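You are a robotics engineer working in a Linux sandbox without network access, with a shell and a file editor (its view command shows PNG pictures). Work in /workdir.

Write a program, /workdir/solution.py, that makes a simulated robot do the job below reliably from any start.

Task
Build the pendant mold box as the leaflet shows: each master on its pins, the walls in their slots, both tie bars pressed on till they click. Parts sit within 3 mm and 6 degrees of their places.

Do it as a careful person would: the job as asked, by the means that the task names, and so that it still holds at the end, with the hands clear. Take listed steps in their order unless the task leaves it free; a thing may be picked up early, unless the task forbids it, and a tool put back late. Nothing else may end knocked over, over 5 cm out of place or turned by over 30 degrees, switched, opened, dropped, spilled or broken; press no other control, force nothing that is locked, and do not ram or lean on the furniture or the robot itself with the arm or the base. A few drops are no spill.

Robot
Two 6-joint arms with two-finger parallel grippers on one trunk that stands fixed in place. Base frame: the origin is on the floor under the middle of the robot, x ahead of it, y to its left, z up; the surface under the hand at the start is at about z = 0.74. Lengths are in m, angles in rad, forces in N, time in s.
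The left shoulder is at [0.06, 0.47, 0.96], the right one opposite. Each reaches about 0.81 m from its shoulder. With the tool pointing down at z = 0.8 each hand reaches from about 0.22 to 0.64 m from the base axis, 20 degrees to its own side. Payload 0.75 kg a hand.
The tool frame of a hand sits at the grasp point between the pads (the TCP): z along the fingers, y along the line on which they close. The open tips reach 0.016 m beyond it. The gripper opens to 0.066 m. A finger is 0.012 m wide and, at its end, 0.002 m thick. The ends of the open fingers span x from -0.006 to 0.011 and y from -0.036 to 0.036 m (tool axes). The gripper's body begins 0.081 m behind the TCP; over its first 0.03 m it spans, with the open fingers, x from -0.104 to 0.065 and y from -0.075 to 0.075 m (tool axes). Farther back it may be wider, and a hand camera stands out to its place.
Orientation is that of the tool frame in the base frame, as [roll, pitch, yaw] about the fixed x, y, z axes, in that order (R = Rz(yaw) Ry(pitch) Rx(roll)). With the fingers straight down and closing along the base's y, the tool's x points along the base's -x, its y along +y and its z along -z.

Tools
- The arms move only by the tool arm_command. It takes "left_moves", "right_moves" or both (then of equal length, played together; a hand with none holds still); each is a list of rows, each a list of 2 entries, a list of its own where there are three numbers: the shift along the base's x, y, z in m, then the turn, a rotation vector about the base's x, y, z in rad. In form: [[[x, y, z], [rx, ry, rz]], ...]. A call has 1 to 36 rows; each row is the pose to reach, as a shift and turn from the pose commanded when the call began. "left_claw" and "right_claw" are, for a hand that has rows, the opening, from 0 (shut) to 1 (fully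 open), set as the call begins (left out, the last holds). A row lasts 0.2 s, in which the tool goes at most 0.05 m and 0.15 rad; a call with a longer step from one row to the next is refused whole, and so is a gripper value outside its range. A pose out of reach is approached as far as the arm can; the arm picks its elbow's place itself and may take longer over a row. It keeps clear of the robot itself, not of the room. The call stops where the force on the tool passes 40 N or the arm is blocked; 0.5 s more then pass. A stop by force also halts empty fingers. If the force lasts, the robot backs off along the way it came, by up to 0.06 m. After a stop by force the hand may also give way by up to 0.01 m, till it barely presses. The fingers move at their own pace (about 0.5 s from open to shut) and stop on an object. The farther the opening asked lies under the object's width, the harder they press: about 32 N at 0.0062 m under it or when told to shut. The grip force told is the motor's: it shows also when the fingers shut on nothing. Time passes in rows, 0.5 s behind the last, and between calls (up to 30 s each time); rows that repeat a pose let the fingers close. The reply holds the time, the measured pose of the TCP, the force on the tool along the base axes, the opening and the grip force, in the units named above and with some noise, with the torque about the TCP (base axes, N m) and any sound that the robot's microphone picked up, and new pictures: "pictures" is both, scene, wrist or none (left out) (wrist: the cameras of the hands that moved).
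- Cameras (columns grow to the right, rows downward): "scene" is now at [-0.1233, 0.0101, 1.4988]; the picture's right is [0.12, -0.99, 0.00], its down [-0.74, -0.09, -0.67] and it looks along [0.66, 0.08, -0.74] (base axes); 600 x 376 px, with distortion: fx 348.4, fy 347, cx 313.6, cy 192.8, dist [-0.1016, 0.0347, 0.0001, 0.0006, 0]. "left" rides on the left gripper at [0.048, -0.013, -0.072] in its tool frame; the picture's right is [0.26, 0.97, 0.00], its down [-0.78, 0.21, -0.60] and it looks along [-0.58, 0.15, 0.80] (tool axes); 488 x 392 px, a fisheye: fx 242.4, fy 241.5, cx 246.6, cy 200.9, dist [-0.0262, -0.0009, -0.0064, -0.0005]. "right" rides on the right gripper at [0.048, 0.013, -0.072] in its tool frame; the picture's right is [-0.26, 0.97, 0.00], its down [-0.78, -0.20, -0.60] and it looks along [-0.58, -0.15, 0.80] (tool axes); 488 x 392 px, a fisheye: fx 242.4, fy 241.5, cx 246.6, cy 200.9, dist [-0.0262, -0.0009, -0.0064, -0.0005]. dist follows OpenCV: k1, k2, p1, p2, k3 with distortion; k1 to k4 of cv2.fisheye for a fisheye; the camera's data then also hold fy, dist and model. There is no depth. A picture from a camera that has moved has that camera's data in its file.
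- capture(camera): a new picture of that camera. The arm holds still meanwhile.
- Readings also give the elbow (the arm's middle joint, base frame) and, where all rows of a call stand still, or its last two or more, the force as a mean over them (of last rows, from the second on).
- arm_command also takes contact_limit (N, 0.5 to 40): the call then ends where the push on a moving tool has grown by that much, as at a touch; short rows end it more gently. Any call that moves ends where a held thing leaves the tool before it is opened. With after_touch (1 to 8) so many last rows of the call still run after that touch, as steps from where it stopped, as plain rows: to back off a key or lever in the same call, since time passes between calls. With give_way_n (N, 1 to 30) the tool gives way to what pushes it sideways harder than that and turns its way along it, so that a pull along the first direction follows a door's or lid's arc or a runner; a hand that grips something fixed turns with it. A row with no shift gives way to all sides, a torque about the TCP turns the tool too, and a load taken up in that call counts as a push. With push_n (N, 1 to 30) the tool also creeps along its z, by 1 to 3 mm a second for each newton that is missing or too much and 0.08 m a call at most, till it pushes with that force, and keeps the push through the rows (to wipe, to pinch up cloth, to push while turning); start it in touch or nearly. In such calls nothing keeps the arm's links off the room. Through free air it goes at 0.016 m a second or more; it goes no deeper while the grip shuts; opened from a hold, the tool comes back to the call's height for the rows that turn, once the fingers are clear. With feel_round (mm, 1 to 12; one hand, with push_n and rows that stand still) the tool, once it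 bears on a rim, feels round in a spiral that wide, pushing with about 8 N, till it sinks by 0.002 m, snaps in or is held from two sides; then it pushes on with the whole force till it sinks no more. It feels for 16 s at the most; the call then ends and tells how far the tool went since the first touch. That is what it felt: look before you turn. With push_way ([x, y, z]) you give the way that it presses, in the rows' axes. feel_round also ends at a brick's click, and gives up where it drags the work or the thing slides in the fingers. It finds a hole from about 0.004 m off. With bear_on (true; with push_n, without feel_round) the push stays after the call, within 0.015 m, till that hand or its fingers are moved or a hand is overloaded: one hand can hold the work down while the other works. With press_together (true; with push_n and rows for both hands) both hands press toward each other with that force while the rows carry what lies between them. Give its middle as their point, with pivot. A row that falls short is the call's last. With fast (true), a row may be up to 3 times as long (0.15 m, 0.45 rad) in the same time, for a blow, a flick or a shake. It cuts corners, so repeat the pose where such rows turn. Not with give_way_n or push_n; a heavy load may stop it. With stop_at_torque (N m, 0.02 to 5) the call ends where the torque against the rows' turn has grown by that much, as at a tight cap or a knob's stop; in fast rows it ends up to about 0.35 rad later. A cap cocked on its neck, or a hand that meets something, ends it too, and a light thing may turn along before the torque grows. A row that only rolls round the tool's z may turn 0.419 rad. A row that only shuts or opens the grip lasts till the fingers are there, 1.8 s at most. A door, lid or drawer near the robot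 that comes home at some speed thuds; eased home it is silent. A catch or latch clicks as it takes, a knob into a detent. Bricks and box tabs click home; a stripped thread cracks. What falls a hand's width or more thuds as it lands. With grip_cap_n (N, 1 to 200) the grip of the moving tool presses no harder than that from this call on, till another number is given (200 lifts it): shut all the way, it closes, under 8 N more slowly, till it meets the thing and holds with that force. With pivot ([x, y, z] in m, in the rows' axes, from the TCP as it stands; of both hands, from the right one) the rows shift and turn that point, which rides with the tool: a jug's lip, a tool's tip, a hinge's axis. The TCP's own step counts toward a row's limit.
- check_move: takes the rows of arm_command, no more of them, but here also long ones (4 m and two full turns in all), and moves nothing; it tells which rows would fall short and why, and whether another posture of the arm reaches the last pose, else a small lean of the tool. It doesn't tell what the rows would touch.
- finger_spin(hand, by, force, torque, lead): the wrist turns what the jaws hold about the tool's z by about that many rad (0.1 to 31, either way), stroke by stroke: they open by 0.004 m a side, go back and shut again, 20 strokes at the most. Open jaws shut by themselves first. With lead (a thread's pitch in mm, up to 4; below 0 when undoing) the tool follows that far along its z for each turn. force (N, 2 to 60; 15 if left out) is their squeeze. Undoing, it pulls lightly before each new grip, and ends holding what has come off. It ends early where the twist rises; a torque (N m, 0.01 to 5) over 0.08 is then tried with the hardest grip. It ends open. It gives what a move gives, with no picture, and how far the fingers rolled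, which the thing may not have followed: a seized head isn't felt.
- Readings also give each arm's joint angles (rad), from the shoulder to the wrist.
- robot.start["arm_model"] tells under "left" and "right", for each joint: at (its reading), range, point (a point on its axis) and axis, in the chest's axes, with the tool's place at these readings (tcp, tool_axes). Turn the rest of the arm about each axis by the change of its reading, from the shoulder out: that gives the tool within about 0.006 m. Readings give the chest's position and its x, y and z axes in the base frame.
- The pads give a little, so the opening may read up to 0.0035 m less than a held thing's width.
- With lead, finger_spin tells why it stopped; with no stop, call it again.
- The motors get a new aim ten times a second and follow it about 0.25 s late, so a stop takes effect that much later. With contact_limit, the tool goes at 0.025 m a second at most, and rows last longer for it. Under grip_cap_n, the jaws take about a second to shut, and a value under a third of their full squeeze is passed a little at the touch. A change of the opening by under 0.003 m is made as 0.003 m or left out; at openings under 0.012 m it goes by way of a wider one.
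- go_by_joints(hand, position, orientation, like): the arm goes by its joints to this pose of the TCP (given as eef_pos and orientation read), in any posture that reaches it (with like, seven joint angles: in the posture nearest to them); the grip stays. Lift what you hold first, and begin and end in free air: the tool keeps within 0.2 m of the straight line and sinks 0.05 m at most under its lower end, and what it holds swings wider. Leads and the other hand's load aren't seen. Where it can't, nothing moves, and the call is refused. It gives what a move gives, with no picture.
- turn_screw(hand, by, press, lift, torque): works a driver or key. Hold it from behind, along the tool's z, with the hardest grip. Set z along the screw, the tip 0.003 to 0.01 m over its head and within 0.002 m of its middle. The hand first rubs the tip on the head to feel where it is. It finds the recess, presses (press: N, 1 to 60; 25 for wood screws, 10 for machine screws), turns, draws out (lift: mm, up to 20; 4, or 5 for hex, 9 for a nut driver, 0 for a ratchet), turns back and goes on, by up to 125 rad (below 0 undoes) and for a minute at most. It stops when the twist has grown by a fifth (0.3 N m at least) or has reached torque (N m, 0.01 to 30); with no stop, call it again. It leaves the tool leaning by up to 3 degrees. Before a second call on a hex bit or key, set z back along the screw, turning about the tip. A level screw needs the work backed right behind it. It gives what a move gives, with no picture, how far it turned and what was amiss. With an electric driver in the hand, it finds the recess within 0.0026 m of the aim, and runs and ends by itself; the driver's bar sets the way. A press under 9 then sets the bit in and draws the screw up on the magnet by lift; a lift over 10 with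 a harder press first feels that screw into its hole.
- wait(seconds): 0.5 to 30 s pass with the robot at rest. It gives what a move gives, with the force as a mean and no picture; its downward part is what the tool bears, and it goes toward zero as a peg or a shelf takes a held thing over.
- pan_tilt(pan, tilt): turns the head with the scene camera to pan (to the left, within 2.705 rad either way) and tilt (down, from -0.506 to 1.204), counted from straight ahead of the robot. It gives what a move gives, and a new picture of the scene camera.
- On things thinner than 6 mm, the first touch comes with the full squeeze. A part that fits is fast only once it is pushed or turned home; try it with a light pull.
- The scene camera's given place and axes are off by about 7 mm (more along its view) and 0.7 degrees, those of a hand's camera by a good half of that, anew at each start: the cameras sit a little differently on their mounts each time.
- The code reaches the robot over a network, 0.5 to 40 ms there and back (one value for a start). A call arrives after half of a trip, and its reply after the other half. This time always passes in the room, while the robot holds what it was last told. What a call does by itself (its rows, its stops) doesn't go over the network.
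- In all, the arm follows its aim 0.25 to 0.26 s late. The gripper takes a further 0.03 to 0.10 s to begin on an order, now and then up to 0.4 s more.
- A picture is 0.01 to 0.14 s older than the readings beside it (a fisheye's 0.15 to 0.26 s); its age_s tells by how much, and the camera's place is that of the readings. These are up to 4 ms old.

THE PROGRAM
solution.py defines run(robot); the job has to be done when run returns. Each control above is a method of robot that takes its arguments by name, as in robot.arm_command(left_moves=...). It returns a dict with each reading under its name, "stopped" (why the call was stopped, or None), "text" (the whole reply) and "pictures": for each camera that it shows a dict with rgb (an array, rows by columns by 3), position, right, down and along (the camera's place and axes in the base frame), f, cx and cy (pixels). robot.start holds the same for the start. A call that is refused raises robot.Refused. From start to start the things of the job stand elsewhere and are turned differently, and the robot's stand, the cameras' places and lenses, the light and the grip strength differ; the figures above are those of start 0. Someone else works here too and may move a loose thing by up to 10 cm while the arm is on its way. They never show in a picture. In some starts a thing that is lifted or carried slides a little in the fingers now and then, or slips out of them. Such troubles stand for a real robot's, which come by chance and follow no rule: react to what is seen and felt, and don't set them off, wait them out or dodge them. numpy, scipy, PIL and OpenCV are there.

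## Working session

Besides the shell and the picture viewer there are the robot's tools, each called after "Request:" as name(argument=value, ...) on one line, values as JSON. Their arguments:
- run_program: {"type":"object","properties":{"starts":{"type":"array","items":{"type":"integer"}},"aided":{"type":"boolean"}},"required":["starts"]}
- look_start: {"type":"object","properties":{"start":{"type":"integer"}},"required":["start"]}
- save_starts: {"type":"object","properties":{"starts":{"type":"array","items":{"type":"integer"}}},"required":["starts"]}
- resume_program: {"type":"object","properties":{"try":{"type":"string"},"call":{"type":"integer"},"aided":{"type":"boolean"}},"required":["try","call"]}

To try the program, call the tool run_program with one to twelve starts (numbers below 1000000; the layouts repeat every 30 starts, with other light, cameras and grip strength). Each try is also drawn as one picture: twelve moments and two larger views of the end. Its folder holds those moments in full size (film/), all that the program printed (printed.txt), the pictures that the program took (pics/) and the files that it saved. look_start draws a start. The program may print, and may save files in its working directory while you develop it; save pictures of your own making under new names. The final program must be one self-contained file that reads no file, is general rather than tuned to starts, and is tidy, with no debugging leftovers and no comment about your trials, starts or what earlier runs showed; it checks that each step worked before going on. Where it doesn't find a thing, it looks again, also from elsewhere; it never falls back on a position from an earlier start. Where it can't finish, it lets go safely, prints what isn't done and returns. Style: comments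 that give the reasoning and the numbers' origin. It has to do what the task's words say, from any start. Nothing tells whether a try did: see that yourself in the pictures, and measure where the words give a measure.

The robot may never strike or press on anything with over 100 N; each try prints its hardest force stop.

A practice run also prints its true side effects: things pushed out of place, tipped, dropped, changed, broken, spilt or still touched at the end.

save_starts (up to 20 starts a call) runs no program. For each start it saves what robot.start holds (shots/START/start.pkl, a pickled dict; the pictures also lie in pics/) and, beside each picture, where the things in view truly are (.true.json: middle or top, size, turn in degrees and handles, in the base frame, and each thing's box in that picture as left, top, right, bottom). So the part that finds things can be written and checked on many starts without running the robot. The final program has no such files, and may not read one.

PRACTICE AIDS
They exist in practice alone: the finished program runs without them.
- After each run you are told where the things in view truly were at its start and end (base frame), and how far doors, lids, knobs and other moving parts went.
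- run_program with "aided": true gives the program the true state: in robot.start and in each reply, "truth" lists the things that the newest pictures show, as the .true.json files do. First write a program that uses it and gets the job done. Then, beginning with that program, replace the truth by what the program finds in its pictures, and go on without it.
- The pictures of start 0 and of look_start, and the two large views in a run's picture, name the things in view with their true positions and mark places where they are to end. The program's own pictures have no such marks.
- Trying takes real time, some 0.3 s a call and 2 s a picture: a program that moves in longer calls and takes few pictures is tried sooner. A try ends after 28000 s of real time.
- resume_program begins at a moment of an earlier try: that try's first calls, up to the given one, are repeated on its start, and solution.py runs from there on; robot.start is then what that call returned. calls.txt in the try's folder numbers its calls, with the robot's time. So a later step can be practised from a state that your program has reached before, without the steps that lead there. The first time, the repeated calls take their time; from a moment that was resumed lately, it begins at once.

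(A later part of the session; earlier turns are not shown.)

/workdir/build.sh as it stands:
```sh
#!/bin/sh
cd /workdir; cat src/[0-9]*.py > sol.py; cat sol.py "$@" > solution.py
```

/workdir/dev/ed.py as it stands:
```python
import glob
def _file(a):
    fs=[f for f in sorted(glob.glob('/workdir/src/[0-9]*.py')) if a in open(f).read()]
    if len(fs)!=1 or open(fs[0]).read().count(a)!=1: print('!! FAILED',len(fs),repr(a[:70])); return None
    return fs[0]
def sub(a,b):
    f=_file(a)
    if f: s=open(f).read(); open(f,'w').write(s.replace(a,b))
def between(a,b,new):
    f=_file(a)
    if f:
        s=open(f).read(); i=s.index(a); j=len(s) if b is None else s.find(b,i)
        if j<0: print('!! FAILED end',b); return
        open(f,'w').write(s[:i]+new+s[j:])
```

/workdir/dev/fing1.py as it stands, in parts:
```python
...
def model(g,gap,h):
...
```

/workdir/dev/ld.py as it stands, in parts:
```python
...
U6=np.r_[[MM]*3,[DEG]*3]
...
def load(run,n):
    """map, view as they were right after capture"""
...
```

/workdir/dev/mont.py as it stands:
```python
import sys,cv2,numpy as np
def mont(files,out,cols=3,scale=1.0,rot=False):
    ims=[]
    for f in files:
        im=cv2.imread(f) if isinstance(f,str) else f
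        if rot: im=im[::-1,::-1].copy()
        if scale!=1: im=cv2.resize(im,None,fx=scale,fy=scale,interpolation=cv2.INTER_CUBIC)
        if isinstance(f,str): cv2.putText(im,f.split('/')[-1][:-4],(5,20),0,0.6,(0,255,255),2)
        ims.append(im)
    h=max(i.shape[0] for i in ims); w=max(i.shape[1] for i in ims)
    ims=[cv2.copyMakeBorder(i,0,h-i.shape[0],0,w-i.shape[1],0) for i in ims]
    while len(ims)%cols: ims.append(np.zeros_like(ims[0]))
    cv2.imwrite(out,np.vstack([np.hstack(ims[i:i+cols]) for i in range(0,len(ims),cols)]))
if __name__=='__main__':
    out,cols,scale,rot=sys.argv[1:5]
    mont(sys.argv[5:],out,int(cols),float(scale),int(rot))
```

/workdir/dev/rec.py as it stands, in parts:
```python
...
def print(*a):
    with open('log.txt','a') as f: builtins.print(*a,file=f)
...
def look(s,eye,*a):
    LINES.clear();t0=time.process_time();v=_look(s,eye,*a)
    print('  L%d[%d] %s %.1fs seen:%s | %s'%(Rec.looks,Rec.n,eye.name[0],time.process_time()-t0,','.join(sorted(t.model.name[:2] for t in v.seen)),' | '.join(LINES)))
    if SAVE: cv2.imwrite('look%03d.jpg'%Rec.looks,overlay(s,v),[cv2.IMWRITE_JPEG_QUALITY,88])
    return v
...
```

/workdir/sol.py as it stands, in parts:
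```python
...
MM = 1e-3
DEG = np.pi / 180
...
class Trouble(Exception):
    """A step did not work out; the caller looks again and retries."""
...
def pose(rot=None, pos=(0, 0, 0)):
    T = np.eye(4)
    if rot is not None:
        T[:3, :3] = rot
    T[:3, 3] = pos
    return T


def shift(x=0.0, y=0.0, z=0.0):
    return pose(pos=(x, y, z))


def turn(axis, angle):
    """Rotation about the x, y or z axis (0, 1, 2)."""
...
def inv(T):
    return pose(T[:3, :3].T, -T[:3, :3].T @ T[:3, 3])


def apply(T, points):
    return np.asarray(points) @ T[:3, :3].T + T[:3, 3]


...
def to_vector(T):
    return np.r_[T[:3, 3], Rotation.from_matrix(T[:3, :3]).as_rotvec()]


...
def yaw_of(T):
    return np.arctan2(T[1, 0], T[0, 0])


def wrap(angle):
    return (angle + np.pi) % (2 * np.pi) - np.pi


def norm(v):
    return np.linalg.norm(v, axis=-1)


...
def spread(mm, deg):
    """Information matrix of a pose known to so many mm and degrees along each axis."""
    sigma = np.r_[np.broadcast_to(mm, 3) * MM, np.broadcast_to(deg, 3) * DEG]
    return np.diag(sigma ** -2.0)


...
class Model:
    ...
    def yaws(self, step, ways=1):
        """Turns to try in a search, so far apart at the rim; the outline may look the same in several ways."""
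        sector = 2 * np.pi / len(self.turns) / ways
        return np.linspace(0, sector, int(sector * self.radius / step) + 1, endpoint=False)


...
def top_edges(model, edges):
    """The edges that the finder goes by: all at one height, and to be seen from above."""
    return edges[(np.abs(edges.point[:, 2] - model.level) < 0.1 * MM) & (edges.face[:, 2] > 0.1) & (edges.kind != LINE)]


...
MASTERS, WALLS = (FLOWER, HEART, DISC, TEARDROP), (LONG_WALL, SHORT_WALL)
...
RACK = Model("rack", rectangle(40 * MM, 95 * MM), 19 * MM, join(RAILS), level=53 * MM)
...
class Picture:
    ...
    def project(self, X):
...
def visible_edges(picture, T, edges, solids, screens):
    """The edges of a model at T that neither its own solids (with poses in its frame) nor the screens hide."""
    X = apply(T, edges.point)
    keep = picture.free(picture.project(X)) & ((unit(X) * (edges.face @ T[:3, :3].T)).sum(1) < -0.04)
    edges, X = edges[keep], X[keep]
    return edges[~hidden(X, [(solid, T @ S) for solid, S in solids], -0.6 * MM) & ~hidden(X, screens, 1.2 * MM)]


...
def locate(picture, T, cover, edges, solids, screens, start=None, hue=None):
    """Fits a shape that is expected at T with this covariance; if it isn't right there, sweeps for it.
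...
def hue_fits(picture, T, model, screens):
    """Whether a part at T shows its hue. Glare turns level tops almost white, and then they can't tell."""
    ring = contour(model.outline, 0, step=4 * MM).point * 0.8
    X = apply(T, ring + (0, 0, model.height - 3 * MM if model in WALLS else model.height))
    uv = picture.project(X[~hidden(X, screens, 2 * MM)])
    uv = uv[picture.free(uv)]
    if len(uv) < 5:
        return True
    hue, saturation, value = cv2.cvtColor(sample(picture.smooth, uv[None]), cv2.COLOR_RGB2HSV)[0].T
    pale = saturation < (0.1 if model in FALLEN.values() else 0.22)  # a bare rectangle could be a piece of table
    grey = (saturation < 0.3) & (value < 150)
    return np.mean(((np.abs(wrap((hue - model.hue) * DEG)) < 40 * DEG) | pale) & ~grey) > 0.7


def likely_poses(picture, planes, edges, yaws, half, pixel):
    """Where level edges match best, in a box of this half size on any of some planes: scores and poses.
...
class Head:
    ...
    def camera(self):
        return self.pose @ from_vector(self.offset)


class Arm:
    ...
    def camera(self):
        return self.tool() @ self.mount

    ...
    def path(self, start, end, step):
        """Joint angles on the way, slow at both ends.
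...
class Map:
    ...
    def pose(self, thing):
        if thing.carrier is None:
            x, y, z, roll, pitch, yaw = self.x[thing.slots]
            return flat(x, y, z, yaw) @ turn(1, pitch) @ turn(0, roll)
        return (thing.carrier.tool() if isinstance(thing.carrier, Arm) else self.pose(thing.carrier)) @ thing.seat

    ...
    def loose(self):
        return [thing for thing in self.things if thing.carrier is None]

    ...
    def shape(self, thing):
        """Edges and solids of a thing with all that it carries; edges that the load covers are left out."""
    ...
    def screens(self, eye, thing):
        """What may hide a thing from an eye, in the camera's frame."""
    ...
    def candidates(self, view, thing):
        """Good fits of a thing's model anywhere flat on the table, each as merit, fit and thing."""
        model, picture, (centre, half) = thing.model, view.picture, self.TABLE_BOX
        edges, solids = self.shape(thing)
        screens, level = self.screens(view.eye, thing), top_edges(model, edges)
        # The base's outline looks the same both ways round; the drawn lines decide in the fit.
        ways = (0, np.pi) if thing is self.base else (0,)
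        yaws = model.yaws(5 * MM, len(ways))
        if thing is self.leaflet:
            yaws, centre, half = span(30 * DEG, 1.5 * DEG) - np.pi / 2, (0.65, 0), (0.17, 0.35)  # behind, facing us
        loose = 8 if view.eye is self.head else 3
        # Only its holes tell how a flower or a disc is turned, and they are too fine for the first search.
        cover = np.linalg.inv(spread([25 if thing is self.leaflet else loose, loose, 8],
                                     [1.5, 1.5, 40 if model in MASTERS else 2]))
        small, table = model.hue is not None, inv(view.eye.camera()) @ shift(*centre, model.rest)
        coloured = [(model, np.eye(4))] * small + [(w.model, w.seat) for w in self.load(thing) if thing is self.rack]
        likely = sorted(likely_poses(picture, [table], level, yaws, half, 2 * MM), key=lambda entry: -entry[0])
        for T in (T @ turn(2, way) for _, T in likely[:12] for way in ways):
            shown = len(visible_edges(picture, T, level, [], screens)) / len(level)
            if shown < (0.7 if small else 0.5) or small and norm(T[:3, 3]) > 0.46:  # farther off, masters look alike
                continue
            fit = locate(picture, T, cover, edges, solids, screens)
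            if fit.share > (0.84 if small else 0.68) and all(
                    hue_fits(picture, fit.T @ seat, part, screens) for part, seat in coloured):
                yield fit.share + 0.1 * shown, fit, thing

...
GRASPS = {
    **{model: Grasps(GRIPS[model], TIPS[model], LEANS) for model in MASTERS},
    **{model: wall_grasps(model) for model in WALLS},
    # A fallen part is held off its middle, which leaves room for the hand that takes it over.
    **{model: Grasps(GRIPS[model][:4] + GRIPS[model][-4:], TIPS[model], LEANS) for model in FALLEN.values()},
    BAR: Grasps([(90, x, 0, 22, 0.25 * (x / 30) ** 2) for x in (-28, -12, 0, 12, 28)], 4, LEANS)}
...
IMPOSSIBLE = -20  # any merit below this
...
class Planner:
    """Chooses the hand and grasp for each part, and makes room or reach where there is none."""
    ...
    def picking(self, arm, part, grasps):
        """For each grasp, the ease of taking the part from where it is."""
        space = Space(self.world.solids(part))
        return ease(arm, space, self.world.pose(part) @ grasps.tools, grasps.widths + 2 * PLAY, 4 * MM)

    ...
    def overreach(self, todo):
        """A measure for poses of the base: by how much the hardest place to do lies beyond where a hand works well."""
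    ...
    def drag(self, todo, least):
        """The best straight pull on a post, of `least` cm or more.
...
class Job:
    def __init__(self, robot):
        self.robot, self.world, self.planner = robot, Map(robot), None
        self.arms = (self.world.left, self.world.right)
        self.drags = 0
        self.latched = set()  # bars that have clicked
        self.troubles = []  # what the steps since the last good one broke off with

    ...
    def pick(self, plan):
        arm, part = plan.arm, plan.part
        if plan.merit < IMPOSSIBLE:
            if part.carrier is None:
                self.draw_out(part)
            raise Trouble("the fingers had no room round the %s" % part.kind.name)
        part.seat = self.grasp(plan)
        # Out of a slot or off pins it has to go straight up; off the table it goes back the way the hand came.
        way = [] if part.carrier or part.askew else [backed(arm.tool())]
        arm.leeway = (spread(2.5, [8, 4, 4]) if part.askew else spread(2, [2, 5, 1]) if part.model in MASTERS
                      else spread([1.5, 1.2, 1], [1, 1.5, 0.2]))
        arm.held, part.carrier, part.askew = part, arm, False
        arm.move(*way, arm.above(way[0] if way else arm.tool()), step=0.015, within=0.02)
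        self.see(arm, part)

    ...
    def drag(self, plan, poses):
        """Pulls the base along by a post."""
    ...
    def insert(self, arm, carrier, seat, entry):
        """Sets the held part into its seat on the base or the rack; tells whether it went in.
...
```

```bash
cd /workdir && awk '/DROP\[46\]/{f=NR} {l[NR]=$0} END{for(i=f-4;i<f+22;i++)print l[i]}' runs/029_start262/log.txt | cut -c1-330; echo; awk '/TROUBLE\[353\]/{f=NR} {l[NR]=$0} END{for(i=f-22;i<f+60;i++)print l[i]}' runs/029_start264/log.txt | cut -c1-150
```

```text
  L11[38] r 1.0s seen:di,fl,ti | held flowe sh0.75/0.51 d[-0.1  0.5  1.6  1.2  0.4 -0.2]
SET_DOWN[38] right flower master
  L12[40] r 0.5s seen:ba,di,fl,te,ti | held flowe sh0.68/0.86 d[ 0.6  0.5 -1.   0.7 -0.5 -0. ] | base sh0.98 m2 d[ 2.3 -0.7  4.2  0.4 -0.3 -0.3]
  L13[46] r 0.5s seen:di,fl,he,te,ti,ti | 
DROP[46] forget all, todo 10
HUNT[46] base [0.426 0.16 ]
  L14[49] l 20.4s seen:ba,ra,te,ti,ti | found base sh0.95 m1 d[ 0.   0.  -0.6 -0.   0.5 -0. ] | found rack sh0.89 m0 d[ 0.  -0.  -0.1 -0.1 -0.2 -0. ] | found tie b sh0.98 m2 d[ 0.7  0.5 -2.3 -0.3  0.1  0.1] | found tie b sh1.00 m3 d[ 1.2  2.3 -2.8 -0.3  0.   0. ] | found teard sh0.93 m1 d[ 0.5 -0.4 -3.4  0.2 -0.3  0.2]
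HUNTED L14 base [426. 160. 756.] rpy[  0.   0. -53.] False
HUNT[49] flower master [0.281 0.021]
  L15[51] l 4.9s seen:ba,di,fl,he,ra,te,ti | found flowe sh0.99 m1 d[-0.   0.2  1.4 -1.9 -0.4 -0. ] | found disc  sh0.99 m1 d[ 0.1 -0.  -3.6 -0.2  0.  -0. ] | found heart sh0.97 m0 d[ 0.8  0.1  0.1  0.8  0.3 -0. ]
HUNTED L15 flower master [279.  23. 740.] rpy[ 0.  0. 89.] False
TROUBLE[51] there is no room to pull the base within reach
TROUBLE[52] there is no room to pull the base within reach
TROUBLE[53] there is no room to pull the base within reach
HUNT[54] base [0.425 0.161]
  L16[56] l 17.8s seen:ba,ra,te | found base sh0.96 m7 d[-0.   0.  12.6 -0.1 -1.8 -0. ] | found rack sh0.81 m1 d[-0.1 -0.1 -1.8  0.  -0.3  0. ] | found teard sh0.98 m0 d[ 0.   0.  -0.9 -0.3 -0.5 -0. ]
HUNTED L16 base [426. 163. 756.] rpy[  0.   0. -53.] False
HUNT[56] flower master [0.279 0.023]
  L17[59] l 5.9s seen:ba,di,fl,he,ra,te,ti | found disc  sh0.99 m1 d[ 0.  -0.  -5.  -0.9 -0.8  0. ] | found tie b sh1.00 m2 d[ 1.   0.7 -3.1  0.3 -0.3  0.1] | found flowe sh0.97 m0 d[ 0.   0.  -2.   0.3  0.3 -0. ] | found heart sh0.97 m1 d[ 0.  -0.1 -2.1  0.6  0.8 -0. ]
HUNTED L17 flower master [279.  23. 740.] rpy[ 0.  0. 89.] False
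HUNT[59] tie bar [ 0.415 -0.085]
  L18[61] l 2.0s seen:fl,he,ti,ti | found tie b sh0.92 m6 d[2.2 0.6 0.7 0.4 1.4 0.1]
HUNTED L18 tie bar [511. -99. 740.] rpy[  0.   0. 107.] False
PICK[61] left flower master at [0.278 0.024] merit 4.0 lean 0 width 33
  L19[63] l 0.2s seen:ba,di,fl,he,te,ti | 
  L20[65] l 0.2s seen:di,fl,he,te | 

  down[330] [ 1.  -1.2 43.7 -0.2 -0.2  0.1] lag-0.0 F[-1. -0.  4.] gap4.0
  down[331] [ 1.2 -1.2 43.6 -0.2 -0.3  0.1] lag1.4 F[0. 1. 5.] gap4.0
  down[332] [ 0.6 -1.2 42.9 -0.4 -0.2  0.1] lag3.6 F[0. 0. 3.] gap4.0
  down[333] [ 0.4 -0.6 40.8 -0.1 -0.1  0.1] lag5.3 F[-1.  1.  4.] gap4.0
  down[334] [ 0.6 -0.3 38.  -0.1 -0.1  0.1] lag5.4 F[0. 2. 5.] gap4.0
  down[335] [ 0.   0.5 34.5  0.2  0.2  0.1] lag4.9 F[-2.  2.  4.] gap4.0
  L90[336] l 3.2s seen:ba,sh | held short sh0.51/0.81/0.64/0.76/0.83/0.56/0.54/0.53 d[-4.   0.1  0.4 -0.   7.3  0.2] | base sh0.86 m1 d[-0.3  0.5 -0.3
  borne[336] [ 0.7 -3.9 35.1 -7.1 -0.9  0.2] lag0.0 F[-2.  2.  4.] gap4.0
  L91[338] l 0.4s seen:ba,sh | held short sh0.84/0.84 d[-0.1 -0.  -0.   0.  -0.   0. ] | base sh0.83 m0 d[ 0.1 -0.2  0.2 -0.   0.1 -0. ]
  L92[342] l 1.0s seen:ba,sh | held short sh0.81/0.80 d[-0. -0. -0.  0.  0.  0.] | base sh0.87 m1 d[-0.   0.2 -0.7  0.1  0.2 -0.1]
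  hover[342] [ 0.4 -0.  48.1  0.1 -0.1  0.1] lag0.0 F[ 0.  0. -1.] gap4.0
  down[343] [-0.2  0.2 42.   0.1  0.   0. ] lag-0.0 F[0. 0. 0.] gap4.0
  down[344] [ 0.   0.9 38.6  0.1  0.   0.1] lag-0.0 F[ 1. -0.  2.] gap4.0
  down[345] [ 0.5  1.  36.   0.1 -0.1  0.1] lag-0.0 F[1. 1. 1.] gap4.0
  L93[346] l 2.8s seen:ba,sh | held short sh0.77/0.87/0.66/0.77/0.82/0.58/0.55/0.43 d[ 0. -0.  0.  0.  0.  0.] | base sh0.87 m0 d[-0.1 -0.6 -0.1 -0.1 
  down[347] [ 0.8  1.5 29.5 -0.2  0.1  0.1] lag-0.0 F[-1.  0.  5.] gap4.0
  down[348] [ 0.9  2.4 25.  -0.2 -0.1  0. ] lag0.8 F[-1.  2.  5.] gap4.0
  down[349] [ 0.6  3.1 18.1  0.1  0.1  0.2] lag3.1 F[-2.  4.  7.] gap4.0
  down[350] [ 1.4  2.6 17.1 -0.2 -0.1  0.1] lag3.5 F[-3.  4. 18.] gap4.0
  down[351] [ 1.3  2.3 16.6 -0.2 -0.1  0.2] lag5.8 F[-7.  8. 18.] gap4.0
  borne[351] [ 1.3  2.3 16.6 -0.2 -0.1  0.2] lag0.0 F[-7.  8. 18.] gap4.0
  L94[353] l 3.2s seen:ba,sh | held short sh0.48/0.59/0.53/0.67/0.84/0.55/0.60/0.49 d[-6.2 -0.2 -0.3  0.3 15.2 -0.4] | base sh0.86 m1 d[-0.3  0.2  0.2
TROUBLE[353] the short wall has swung in the fingers
DELIVER[355] left short wall
  L95[356] l 0.4s seen:ba,sh | held short sh0.85/0.86 d[-0. -0.  0. -0.  0.  0.] | base sh0.88 m1 d[ 0.2 -0.8 -0.1 -0.1  0.1 -0.2]
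INSERT[356] left short wall
  L96[359] l 1.2s seen:ba,sh | held short sh0.80/0.83 d[-0.  0. -0. -0.  0.  0.] | base sh0.79 m15 d[ 1.5  4.7 -1.5 -1.  -0.3  0.5]
  L97[361] l 0.5s seen:ba,sh | held short sh0.82/0.85 d[-0.  0. -0. -0.  0.  0.] | base sh0.78 m4 d[ 0.1  0.2 -0.1 -0.5 -0.4 -0.1]
  L98[363] l 0.7s seen:ba,sh | held short sh0.83/0.85 d[-0.  0. -0.  0.  0.  0.] | base sh0.84 m2 d[-0.1 -0.4  0.6 -0.4  0.  -0.1]
  hover[363] [-1.1  0.6 48.1  0.2  0.1  0. ] lag0.0 F[-0.  0. -0.] gap4.0
  down[364] [ 0.3 -0.1 42.1 -0.2 -0.1  0.2] lag-0.0 F[0. 0. 1.] gap4.0
  down[365] [-0.6 -0.7 39.  -0.2  0.1 -0.2] lag-0.0 F[-2.  1.  1.] gap4.0
  down[366] [-1.2 -1.  36.2 -0.3  0.1 -0. ] lag-0.0 F[ 0. -2.  2.] gap4.0
  L99[367] l 0.4s seen:ba,sh | held short sh0.87 d[ 0. -0.  0.  0.  0.  0.] | base sh0.78 m1 d[-0.1  0.4 -0.4  0.  -0.2 -0.1]
  down[368] [-1.  -2.1 31.  -0.1 -0.2  0. ] lag-0.0 F[-0. -0.  4.] gap4.0
  down[369] [-1.1 -3.2 24.8 -0.4 -0.3 -0. ] lag1.6 F[ 0. -2.  6.] gap4.0
  down[370] [-1.4 -3.9 18.4 -0.4 -0.2 -0.2] lag2.7 F[-0. -1.  6.] gap4.0
  down[371] [-0.3 -4.  17.1 -0.8 -0.4  0.2] lag3.6 F[-4.  2. 16.] gap4.0
  down[372] [-0.4 -3.7 16.8 -0.6 -0.2  0.3] lag5.9 F[-6.  2. 17.] gap4.0
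  borne[372] [-0.4 -3.7 16.8 -0.6 -0.2  0.3] lag0.0 F[-6.  2. 17.] gap4.0
  L100[374] l 3.1s seen:ba,sh | held short sh0.27/0.60/0.55/0.66/0.75/0.50/0.55/0.58 d[-4.5 -0.2 -0.9  0.3 12.1  0.2] | base sh0.78 m2 d[ 0.6 -0.3  0.
TROUBLE[374] the short wall has swung in the fingers
DELIVER[376] left short wall
  L101[377] l 3.0s seen:ba,sh | held short sh0.73/0.73/0.59/0.70/0.73/0.52/0.54/0.58 d[ 0. -0.  0. -0. -0. -0.] | base sh0.82 m3 d[-1.3  0.9 -1.1 -0.3
INSERT[377] left short wall
  L102[379] l 3.1s seen:ba,sh | held short sh0.75/0.77/0.61/0.74/0.85/0.54/0.57/0.57 d[ 0. -0.  0. -0. -0.  0.] | base sh0.80 m5 d[-0.4 -1.4 -0.3 -0.8
  L103[381] l 0.9s seen:ba,sh,ti | held short sh0.80/0.83 d[-0.  0.  0.  0.  0.  0.] | base sh0.75 m1 d[-0.1 -1.2 -0.3 -0.2 -0.1 -0.3]
  L104[383] l 2.9s seen:ba,sh,ti | held short sh0.78/0.77/0.63/0.73/0.88/0.56/0.58/0.54 d[-0. -0.  0.  0.  0.  0.] | base sh0.75 m1 d[ 0.8  0.3  0.6 -
  hover[383] [-0.8  0.4 47.7 -0.   0.5  0.3] lag0.0 F[ 1. -1. -0.] gap4.0
  down[384] [-1.  -0.7 41.5 -0.1 -0.2 -0.2] lag-0.0 F[0. 0. 0.] gap4.0
  down[385] [-0.6  0.1 38.4  0.2 -0.3 -0.1] lag-0.0 F[-2. -0.  1.] gap4.0
  down[386] [ 0.2 -0.3 36.3  0.1 -0.2  0.2] lag-0.0 F[-1.  1.  1.] gap4.0
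  L105[387] l 0.8s seen:ba,sh | held short sh0.81/0.81 d[-0.  0. -0.  0.  0.  0.] | base sh0.77 m1 d[-0.6 -0.4  0.2  0.2  0.  -0.2]
  down[388] [ 1.2  0.4 28.9  0.2 -0.2  0.4] lag0.2 F[-2.  0.  2.] gap4.0
  down[389] [ 3.6 -1.8 27.2 -0.5 -0.7  0.5] lag0.2 F[-1.  2.  7.] gap4.0
  down[390] [ 1.6 -1.  22.5 -0.4 -0.3  0. ] lag2.5 F[ 0. -1.  6.] gap4.0
  down[391] [ 1.7 -0.3 19.6 -0.2 -0.7 -0.1] lag4.8 F[-1.  2. 12.] gap4.0
  down[392] [ 2.2  0.2 18.4 -0.3 -0.4 -0.1] lag7.1 F[-6.  6. 19.] gap4.0
  down[393] [ 2.9  0.3 17.4 -0.3 -0.8  0.2] lag9.4 F[-2.  4. 20.] gap4.0
  borne[393] [ 2.9  0.3 17.4 -0.3 -0.8  0.2] lag0.0 F[-2.  4. 20.] gap4.0
  L106[395] l 3.2s seen:ba,sh,ti | held short sh0.23/0.66/0.56/0.62/0.71/0.54/0.60/0.57 d[-5.7  0.1  0.1  0.1 10.  -0.1] | base sh0.76 m1 d[ 0.   0.1 
TROUBLE[395] the short wall has swung in the fingers
HUNT[397] base [0.526 0.145]
  L107[400] l 19.0s seen:ba,sh | held short sh0.63/0.62/0.58/0.70/0.76/0.57/0.59/0.73 d[ 0.  0.  0. -0.  0.  0.] | found base sh0.84 m3 d[-0.  -0.1  0
HUNTED L107 base [528. 145. 756.] rpy[0. 0. 8.] False
HUNT[400] tie bar [ 0.591 -0.134]
  L108[403] r 6.4s seen:ba,ti | found tie b sh1.00 m2 d[ 0.2  1.1 -1.7  0.5  0.3  1. ]
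HUNTED L108 tie bar [ 592. -137.  740.] rpy[  0.   0. 104.] False
HUNT[403] tie bar [ 0.401 -0.105]
  L109[405] r 2.4s seen:ba,ti,ti | found tie b sh1.00 m3 d[-1.3  0.8 -2.4 -0.  -0.4 -0.2]
HUNTED L109 tie bar [ 402. -108.  740.] rpy[ 0.  0. 23.] False
DELIVER[405] left short wall
  L110[406] l 2.8s seen:sh | held short sh0.62/0.62/0.58/0.67/0.71/0.52/0.53/0.58 d[ 0.1 -0.   0.  -0.  -0.   0. ]
INSERT[406] left short wall
  L111[409] l 3.1s seen:ra,sh | held short sh0.65/0.63/0.50/0.74/0.79/0.52/0.59/0.56 d[ 0. -0.  0.  0. -0. -0.]
  L112[411] l 2.5s seen:ra,sh | held short sh0.66/0.68/0.59/0.73/0.71/0.50/0.56/0.63 d[ 0.  0.  0. -0. -0.  0.]
  L113[414] l 2.4s seen:ra,sh | held short sh0.63/0.68/0.55/0.68/0.88/0.50/0.53/0.54 d[-9.8  0.5 11.  -1.1  6.9  0.5]
  L114[416] l 0.1s seen:ra,sh | held short sh0.91 d[ 0.   0.1  0.  -0.  -0.   0. ]
  hover[416] [-0.3  0.1 14.3 -0.2  0.1  0. ] lag0.0 F[ 1. -1.  0.] gap4.0
  down[417] [ 0.6 -0.7  7.2  0.1  0.2 -0.1] lag-0.0 F[-2.  1.  1.] gap4.0
  down[418] [ 0.3 -0.1  3.8  0.1 -0.3 -0. ] lag-0.0 F[ 1. -1.  1.] gap4.0
  L115[419] l 0.1s seen:ra,sh | held short sh0.94 d[-0.  0.  0. -0. -0.  0.]
```

```bash
cd /workdir && ./build.sh dev/rec.py; cat > /tmp/a.py <<'E'
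import sys; sys.path.insert(0,'dev'); sys.path.insert(0,'.')
from ld import *
for n in (13,15,18):
    w,v=load('029_start262',n); w.capture=lambda eye:v
    w.look(v.eye,0.45)
    p=Planner(w)
    print(n,'rack',w.pose(w.rack)[:2,3].round(4),yaw_of(w.pose(w.rack))/DEG,'over',p.overreach(list(range(10)))(w.pose(w.base)[None]))
    for wall in w.load(w.rack): print('  ',wall.model.name,w.pose(wall)[:2,3].round(3),[p.picking(a,wall,GRASPS[wall.model]).max().round(1) for a in p.arms])
    print('  ',[(t.model.name[:5],np.round(w.pose(t)[:2,3],3).tolist()) for t in w.loose() if t.known])
E
python /tmp/a.py
```

```text
13 rack [0.325  0.3352] -81.76040144697888 over [-0.03116293]
   long wall [0.251 0.324] [np.float64(2.0), np.float64(-100.0)]
   short wall [0.3   0.332] [np.float64(2.0), np.float64(-100.0)]
   long wall [0.35  0.339] [np.float64(2.0), np.float64(-100.0)]
   short wall [0.399 0.346] [np.float64(2.0), np.float64(-100.0)]
   [('leafl', [0.709, 0.143]), ('base', [0.426, 0.16]), ('rack', [0.325, 0.335]), ('flowe', [0.281, 0.021]), ('heart', [0.316, -0.03]), ('disc ', [0.247, 0.067]), ('teard', [0.328, 0.111]), ('tie b', [0.417, -0.086]), ('tie b', [0.511, -0.096])]
15 rack [0.2739 0.3305] 98.18496953763258 over [1.]
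   long wall [0.348 0.341] [np.float64(2.0), np.float64(-100.0)]
   short wall [0.299 0.334] [np.float64(2.0), np.float64(-100.0)]
   long wall [0.249 0.327] [np.float64(2.0), np.float64(-100.0)]
   short wall [0.2  0.32] [np.float64(-100.0), np.float64(-100.0)]
   [('leafl', [0.708, 0.143]), ('base', [0.425, 0.161]), ('rack', [0.274, 0.331]), ('flowe', [0.279, 0.023]), ('heart', [0.314, -0.028]), ('disc ', [0.245, 0.068]), ('teard', [0.326, 0.112]), ('tie b', [0.509, -0.095]), ('tie b', [0.415, -0.085])]
18 rack [0.3235 0.3378] -81.49624000258638 over [-0.03457395]
   long wall [0.249 0.327] [np.float64(2.0), np.float64(-100.0)]
   short wall [0.299 0.334] [np.float64(2.0), np.float64(-100.0)]
   long wall [0.348 0.341] [np.float64(2.0), np.float64(-100.0)]
   short wall [0.398 0.349] [np.float64(2.0), np.float64(-100.0)]
   [('leafl', [0.708, 0.144]), ('base', [0.425, 0.163]), ('rack', [0.323, 0.338]), ('flowe', [0.278, 0.024]), ('heart', [0.313, -0.028]), ('disc ', [0.245, 0.069]), ('teard', [0.325, 0.113]), ('tie b', [0.415, -0.087]), ('tie b', [0.511, -0.099])]
```

```bash
cd /workdir && cat > /tmp/a.py <<'E'
import sys; sys.path.insert(0,'dev'); sys.path.insert(0,'.')
from ld import *
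w,v=load('029_start262',14)
thing=w.rack
edges,solids=w.shape(thing); screens=w.screens(v.eye,thing); level=top_edges(RACK,edges)
for merit,fit,t in w.candidates(v,thing):
    T=v.eye.camera()@fit.T
    print('%.2f share %.2f plain %.2f'%(merit,fit.share,fit.plain),T[:3,3].round(3),round(yaw_of(T)/DEG),'shown %.2f'%(len(visible_edges(v.picture,fit.T,level,[],screens))/len(level)))
E
python /tmp/a.py; cp runs/029_start262/look014.jpg v/a.jpg
```

```text
0.94 share 0.86 plain 0.87 [0.323 0.339 0.74 ] -82 shown 0.79
0.95 share 0.89 plain 0.89 [0.274 0.332 0.74 ] 98 shown 0.57
```

View /workdir/v/a.jpg

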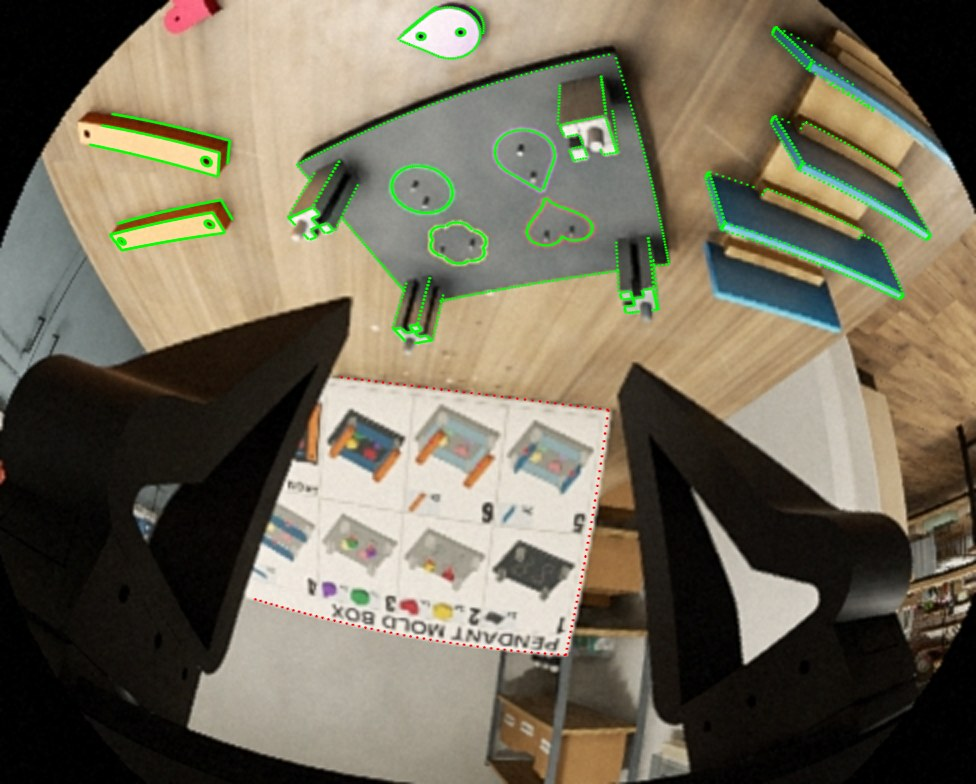

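```bash
cd /workdir && cat > /tmp/a.py <<'E'
import sys,glob,os; sys.path.insert(0,'dev'); sys.path.insert(0,'.')
from ld import *
out=[]
for d in sorted(glob.glob('runs/02[789]_*')):
    run=os.path.basename(d)
    w,v=load(run,1); w2,_=load(run,3)
    thing=w.rack
    edges,solids=w.shape(thing); screens=w.screens(v.eye,thing); level=top_edges(RACK,edges)
    T=inv(v.eye.camera())@w2.pose(w2.rack)
    out.append('%s:%.2f'%(run[-3:],len(visible_edges(v.picture,T,level,[],screens))/len(level)))
print(*out)
E
python /tmp/a.py; grep -n "shown < " -B2 -A8 src/4_map.py
```

```text
212:1.00 213:0.00 215:1.00 218:1.00 219:1.00 220:1.00 223:1.00 227:1.00 228:1.00 229:1.00 235:1.00 238:1.00 228:1.00 240:1.00 241:1.00 244:1.00 246:1.00 247:1.00 251:1.00 252:0.00 254:1.00 255:1.00 256:1.00 258:1.00 254:1.00 260:0.00 261:1.00 262:1.00 263:1.00 264:1.00 266:1.00 267:1.00
207-        for T in (T @ turn(2, way) for _, T in likely[:12] for way in ways):
208-            shown = len(visible_edges(picture, T, level, [], screens)) / len(level)
209:            if shown < (0.7 if small else 0.5) or small and norm(T[:3, 3]) > 0.46:  # farther off, masters look alike
210-                continue
211-            fit = locate(picture, T, cover, edges, solids, screens)
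212-            if fit.share > (0.84 if small else 0.68) and all(
213-                    hue_fits(picture, fit.T @ seat, part, screens) for part, seat in coloured):
214-                yield fit.share + 0.1 * shown, fit, thing
215-
216-    def find(self, view, things):
217-        """Looks for things flat on the table; where two models fit the same spot, the better one takes it."""
```

```bash
cd /workdir && for r in 027_start213 028_start252 029_start260; do grep -E "^  L[1-6]\[" runs/$r/log.txt | sed -E 's/ d\[[^]]*\]//g' | cut -c1-200; done
```

```text
  L1[4] s 10.1s seen:ba,le | found leafl sh1.00 m1 | found base sh0.85 m3
  L2[6] s 2.8s seen: | 
  L3[8] s 3.1s seen:ra | found rack sh0.72 m7
  L4[10] l 3.0s seen:ba,he,ra | found heart sh0.98 m0
  L5[12] l 2.7s seen:ba,ra | 
  L6[15] r 4.8s seen:ba,di,fl,he,te,ti | found teard sh1.00 m5 | found flowe sh0.99 m1 | found disc  sh0.99 m1 | found tie b sh0.95 m2
  L1[4] s 11.1s seen:ba,le | found leafl sh0.90 m2 | found base sh0.82 m1
  L2[6] s 3.3s seen: | 
  L3[8] s 3.3s seen: | 
  L4[10] l 6.2s seen:ba,ra,te | found rack sh0.88 m1 | found teard sh0.97 m0
  L5[12] l 1.7s seen:ba,ra,ti | found tie b sh1.00 m3
  L6[15] r 4.3s seen:ba,di,fl,he,te | found flowe sh1.00 m0 | found disc  sh1.00 m0 | found heart sh0.97 m0
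  L1[4] s 8.9s seen:ba,le | found leafl sh0.97 m0 | found base sh0.82 m5
  L2[6] s 2.5s seen: | 
  L3[8] s 2.5s seen:ra | found rack sh0.78 m3
  L4[10] l 4.4s seen:ba,di,fl,ra | found flowe sh1.00 m0 | found disc  sh0.99 m2
  L5[12] l 2.0s seen:ba,ra | 
  L6[15] r 3.7s seen:di,fl,he,te,ti,ti | found teard sh0.99 m1 | found tie b sh0.98 m5 | found heart sh0.94 m0 | found tie b sh0.90 m1
```

```bash
cd /workdir && cat > /tmp/e.py <<'E'
import sys; sys.path.insert(0,'dev')
from ed import *
sub('''    if len(uv) < 5:
        return True
''','''    if len(uv) < 5:
        return False
''')
sub('''        coloured = [(model, np.eye(4))] * small + [(w.model, w.seat) for w in self.load(thing) if thing is self.rack]
''','''        # Every wall of the rack has to show: three of them would also fit half a turn round and one slot on.
        coloured = [(model, np.eye(4))] * small + [(w.model, w.seat) for w in self.load(thing) if thing is self.rack]
''')
sub('''        if plan.merit < IMPOSSIBLE:
            raise Trouble("there is no room to pull the base within reach")
        if not in_the_way:
            self.drags += 1
            return self.drag(plan, poses)
''','''        if plan.merit < IMPOSSIBLE:
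            self.drags += 1
            raise Trouble("there is no room to pull the base within reach")
        if not in_the_way:
            self.drags += 1
            return self.drag(plan, poses)
''')
sub('''        self.drags = 0
''','''        self.drags = 0  # after each pull on the base, made or found impossible, a little more stretch is put up with
''')
E
python /tmp/e.py; ./build.sh dev/rec.py; cat > /tmp/a.py <<'E'
import sys; sys.path.insert(0,'dev'); sys.path.insert(0,'.')
from ld import *
for run,n in (('029_start262',14),('029_start262',16),('029_start262',1),('028_start254',1),('029_start260',3),('028_start252',4),('027_start213',3)):
  w,v=load(run,n)
  thing=w.rack
  for merit,fit,t in w.candidates(v,thing):
    T=v.eye.camera()@fit.T
    print(run,n,'%.2f share %.2f plain %.2f'%(merit,fit.share,fit.plain),T[:3,3].round(3),round(yaw_of(T)/DEG))
E
python /tmp/a.py
```

```text
029_start262 14 0.94 share 0.86 plain 0.87 [0.323 0.339 0.74 ] -82
029_start262 16 0.87 share 0.81 plain 0.81 [0.332 0.33  0.745] -82
029_start262 1 0.95 share 0.85 plain 0.87 [0.337 0.337 0.726] -82
028_start254 1 1.00 share 0.90 plain 0.90 [0.352 0.337 0.731] -68
028_start254 1 0.91 share 0.81 plain 0.80 [0.345 0.333 0.739] -68
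029_start260 3 0.89 share 0.79 plain 0.81 [0.363 0.256 0.73 ] -112
027_start213 3 0.83 share 0.73 plain 0.75 [0.452 0.169 0.725] -115
```

```bash
cd /workdir && cat > /tmp/a.py <<'E'
import sys,glob,os; sys.path.insert(0,'dev'); sys.path.insert(0,'.')
from ld import *
out=[]
for d in sorted(glob.glob('runs/02[789]_*')):
    run=os.path.basename(d); res=''
    ref=load(run,9)[0]; R=ref.pose(ref.rack); k=0
    for n in range(1,7):
        w,v=load(run,n)
        if v.eye.name=='right': break
        w.rack.known=False
        c=sorted(w.candidates(v,w.rack),key=lambda e:-e[0])
        if not c: r='-'
        else:
            T=v.eye.camera()@c[0][1].T
            r='+' if norm((T-R)[:2,3])<0.035 and abs(wrap(yaw_of(T)-yaw_of(R)))<0.2 else 'X'
        res+=v.eye.name[0]+r
    out.append(run[-3:]+':'+res)
print(*out)
E
python /tmp/a.py
```

```text
Traceback (most recent call last):
  File "/tmp/a.py", line 6, in <module>
    ref=load(run,9)[0]; R=ref.pose(ref.rack); k=0
        ~~~~^^^^^^^
  File "/workdir/dev/ld.py", line 12, in load
    m,eye,P=Un(open('/workdir/runs/%s/look%03d.pkl'%(run,n),'rb')).load()
               ~~~~^^^^^^^^^^^^^^^^^^^^^^^^^^^^^^^^^^^^^^^^^^^^^^
FileNotFoundError: [Errno 2] No such file or directory: '/workdir/runs/027_start228/look009.pkl'
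```

```bash
cd /workdir && sed -i "s#runs/02\[789\]_\*#runs/02[789]_*#; s#    ref=load#    if run=='027_start228': continue\n    ref=load#" /tmp/a.py && python /tmp/a.py
```

```text
212:s+l+l+ 213:s-s-s+l+l+ 215:s+l+l- 218:s+l+l- 219:s+l+l- 220:s+l+l- 223:s-s+l+l- 227:s+l+l- 229:s+l+l- 235:s+l+l- 238:s+l-l- 228:s+l+l- 240:s+l+l+ 241:s+l-l+ 244:s+l+l- 246:s+l+l- 247:s+l-l- 251:s+l-l- 252:s-s-s-l-l- 254:s+l-l- 255:s+lXl+ 256:s-s+l+l- 258:s+l+l- 254:s+l-l- 260:s-s-s+l+l- 261:s+l+l+ 262:s+l-l- 263:s+l+l+ 264:s+l+l- 266:s+l+l- 267:s+l+l-
```

```bash
cd /workdir && cat > /tmp/a.py <<'E'
import sys; sys.path.insert(0,'dev'); sys.path.insert(0,'.')
from ld import *
ims=[]
for run,n in (('028_start252',1),('029_start260',1),('027_start213',1),('028_start256',1),('028_start255',2),('028_start252',4)):
    ref=load(run,9)[0]; R=ref.pose(ref.rack)
    w,v=load(run,n); thing=w.rack; model=RACK; picture=v.picture; centre,half=w.TABLE_BOX
    truth=inv(v.eye.camera())@R
    edges,solids=w.shape(thing); screens=w.screens(v.eye,thing); level=top_edges(model,edges)
    table=inv(v.eye.camera())@shift(*centre,model.rest)
    likely=sorted(likely_poses(picture,[table],level,model.yaws(5*MM,1),half,2*MM),key=lambda e:-e[0])
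    loose=8 if v.eye is w.head else 3
    cover=np.linalg.inv(spread([loose,loose,8],[1.5,1.5,2]))
    print(run,n)
    for k,(sc,T) in enumerate(likely[:40]):
        if norm((T-truth)[:3,3])>0.07: continue
        shown=len(visible_edges(picture,T,level,[],screens))/len(level)
        fit=locate(picture,T,cover,edges,solids,screens)
        if fit.share>0.55: print('  #%d %.2f'%(k,sc),(to_vector(inv(truth)@T)/U6).round(0)[[0,1,5]],'shown %.2f share %.2f'%(shown,fit.share),[int(hue_fits(picture,fit.T@p.seat,p.model,screens)) for p in w.load(thing)])
    c=picture.project(truth[:3,3]).astype(int); h=70 if v.eye is w.head else 140
    im=cv2.copyMakeBorder(picture.rgb[...,::-1],h,h,h,h,0)[c[1]:c[1]+2*h,c[0]:c[0]+2*h]
    ims.append(cv2.resize(im,(330,330),interpolation=cv2.INTER_CUBIC))
cv2.imwrite('v/a.png',np.vstack([np.hstack(ims[:3]),np.hstack(ims[3:])]))
E
python /tmp/a.py
```

```text
028_start252 1
  #0 0.78 [-5. -7.  1.] shown 1.00 share 0.62 [0, 0, 1, 1]
  #1 0.68 [  -9.  -48. -179.] shown 1.00 share 0.63 [1, 1, 1, 0]
  #2 0.56 [  9. -23.   1.] shown 1.00 share 0.63 [1, 1, 1, 1]
  #17 0.37 [ 10.  26. 179.] shown 1.00 share 0.57 [0, 1, 1, 1]
029_start260 1
  #0 0.76 [ 8. -5.  2.] shown 1.00 share 0.62 [1, 1, 1, 1]
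  #1 0.68 [  2. -52. 179.] shown 1.00 share 0.58 [1, 0, 1, 0]
027_start213 1
  #0 0.80 [9. 1. 0.] shown 1.00 share 0.65 [1, 1, 1, 1]
  #1 0.69 [  12.  -46. -177.] shown 1.00 share 0.60 [1, 1, 1, 0]
  #2 0.54 [   9.   51. -180.] shown 1.00 share 0.60 [0, 1, 1, 1]
  #3 0.53 [ 19. -16.   0.] shown 1.00 share 0.61 [1, 1, 1, 1]
028_start256 1
  #0 0.83 [3. 5. 1.] shown 1.00 share 0.73 [0, 1, 1, 1]
  #1 0.77 [   1.  -43. -179.] shown 1.00 share 0.78 [1, 1, 1, 0]
  #2 0.61 [ 10. -21.  -2.] shown 1.00 share 0.62 [1, 1, 1, 1]
  #3 0.56 [  -0.   57. -179.] shown 1.00 share 0.70 [0, 1, 1, 1]
  #6 0.47 [ 10. -67. 178.] shown 1.00 share 0.78 [1, 1, 1, 0]
028_start255 2
  #8 0.37 [-10. -59.  -1.] shown 0.65 share 0.78 [1, 1, 1, 1]
028_start252 4
  #0 0.54 [ -14.  -61. -173.] shown 0.72 share 0.75 [1, 1, 1, 0]
  #1 0.54 [ 5. -9. -1.] shown 0.74 share 0.57 [1, 1, 1, 1]
```

View /workdir/v/a.png

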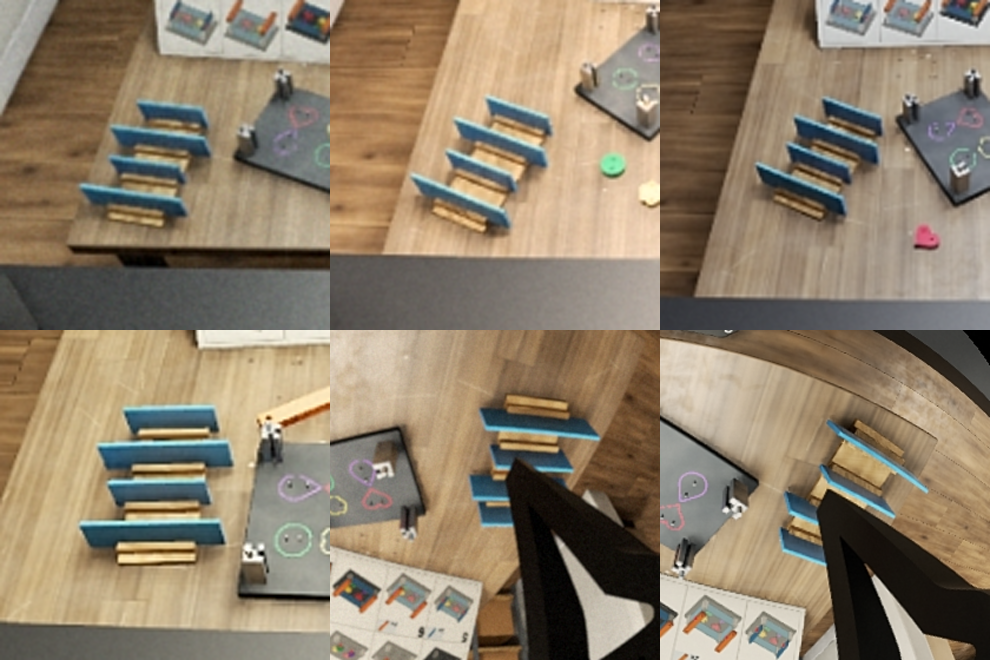

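```bash
cd /workdir && grep -E "^  L[1-5]\[" runs/028_start255/log.txt | cut -c1-300; cat > /tmp/a.py <<'E'
import sys; sys.path.insert(0,'dev'); sys.path.insert(0,'.')
from ld import *
for n in (2,3,4,9,20):
    w,v=load('028_start255',n); print(n,v.eye.name,w.pose(w.rack)[:3,3].round(3),(w.x[:6]/DEG).round(1))
w,v=load('028_start255',2)
for merit,fit,t in w.candidates(v,w.rack):
    T=v.eye.camera()@fit.T; print(merit,T[:3,3].round(3),yaw_of(T)/DEG)
E
python /tmp/a.py
```

```text
  L1[4] s 11.9s seen:ba,le,ra | found leafl sh0.97 m2 d[ 0.6 -1.4  2.9 -0.3  1.1 -0.1] | found base sh0.92 m1 d[ 0.3  0.9 -4.3  0.5 -0.3 -0. ] | found rack sh0.88 m9 d[ -0.   -0.1 -17.3   1.1  -0.2   0. ]
  L2[6] l 5.1s seen:ba,di,he,ra,te,ti | found disc  sh1.00 m0 d[-0.1 -0.1 -0.9 -0.2  1.1  0. ] | found teard sh0.98 m1 d[-0.1  1.3  3.9 -1.   0.1 -0. ] | found tie b sh1.00 m3 d[ 1.2  1.2 -0.7 -0.9  1.   0.3] | found heart sh0.94 m1 d[-0.  -0.1  1.9  1.  -1.5 -0. ]
  L3[8] l 1.5s seen:ba,ra,ti | found tie b sh0.99 m2 d[-9.9  6.9  0.8  0.5  0.4  0.1]
  L4[11] r 0.9s seen:di,fl,he,te,ti,ti | found flowe sh0.99 m0 d[ 0.4  0.2  2.7  0.1 -0.5  0.1]
  L5[13] r 0.3s seen:ba,fl,ti,ti | 
2 left [0.426 0.313 0.74 ] [0. 0. 0. 0. 0. 0.]
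3 left [0.437 0.328 0.74 ] [-1.6 -0.2 -0.5  5.8 -2.7  1.4]
4 right [0.441 0.325 0.74 ] [-1.8  0.3 -0.5  6.2 -3.4  1.8]
9 right [0.437 0.318 0.74 ] [-2.6  0.4 -0.5  6.4 -3.5  1.4]
20 left [0.439 0.313 0.74 ] [-3.   0.6 -0.9  6.4 -3.8  1. ]
0.842138274097037 [0.382 0.339 0.721] -76.24098130695307
```

```bash
cd /workdir && cat > /tmp/e.py <<'E'
import sys; sys.path.insert(0,'dev')
from ed import *
sub('''    X = apply(T, ring + (0, 0, model.height - 3 * MM if model in WALLS else model.height))
''','''    X = apply(T, ring + (0, 0, model.height * (0.75 if model in WALLS else 1)))
''')
sub('''        for T in (T @ turn(2, way) for _, T in likely[:12] for way in ways):
''','''        # The head's picture is too coarse to part the two edges of a wall's top, so fewer of the rack's agree.
        least = 0.84 if small else 0.58 if thing is self.rack and view.eye is self.head else 0.68
        for score, T in ((score, T @ turn(2, way)) for score, T in likely[:12] for way in ways):
''')
sub('''            if fit.share > (0.84 if small else 0.68) and all(
                    hue_fits(picture, fit.T @ seat, part, screens) for part, seat in coloured):
                yield fit.share + 0.1 * shown, fit, thing
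''','''            if fit.share > least and all(hue_fits(picture, fit.T @ seat, part, screens) for part, seat in coloured):
                yield fit.share + 0.1 * shown + (0 if small else score), fit, thing
''')
E
python /tmp/e.py; ./build.sh dev/rec.py; cat > /tmp/a.py <<'E'
import sys,glob,os; sys.path.insert(0,'dev'); sys.path.insert(0,'.')
from ld import *
from multiprocessing import Pool
def one(d):
    run=os.path.basename(d); res=''
    try: ref=load(run,9)[0]
    except Exception as e: return run[-3:]+'?'
    w,v=load(run,1); w.capture=lambda eye:v
    w.look(v.eye,0)
    for k in range(3):
        t=w.things[k]; T=w.pose(t); R=ref.pose(ref.things[k])
        res+='-' if not t.known else '+' if norm((T-R)[:2,3])<0.04 and abs(wrap(yaw_of(T)-yaw_of(R)))<0.2 else 'm%d/%d'%(norm((T-R)[:2,3])*1000,wrap(yaw_of(T)-yaw_of(R))/DEG)
    return run.replace('_start','.')+':'+res
print(*Pool(2).map(one,sorted(glob.glob('runs/02[3-9]_*'))))
E
time python /tmp/a.py
```

```text
023.11:+++ 023.16:+++ 023.2:+++ 023.9:+++ 024.16:+++ 024.9:+++ 025.0:+++ 025.12:++- 025.13:+++ 025.21:+++ 025.4:+++ 025.6:+++ 026.1:+++ 026.14:+m47/0+ 026.22:+++ 026.24:+++ 026.7:+++ 026.9:+++ 027.212:+++ 027.213:+++ 027.215:+++ 027.218:+++ 027.219:+++ 027.220:+m67/-2+ 027.223:+++ 027.227:+m55/23+ 228? 027.229:+++ 027.235:+m41/10+ 027.238:+++ 028.228:+++ 028.240:+m74/5+ 028.241:+++ 028.244:+++ 028.246:+++ 028.247:+++ 028.251:+++ 028.252:+++ 028.254:+m90/1+ 028.255:+m44/16+ 028.256:+++ 028.258:+++ 029.254:+++ 029.260:+++ 029.261:+++ 029.262:+m70/15+ 029.263:+++ 029.264:+++ 029.266:+++ 029.267:+++
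real	4m25.678s
user	7m42.504s
sys	0m16.061s
```

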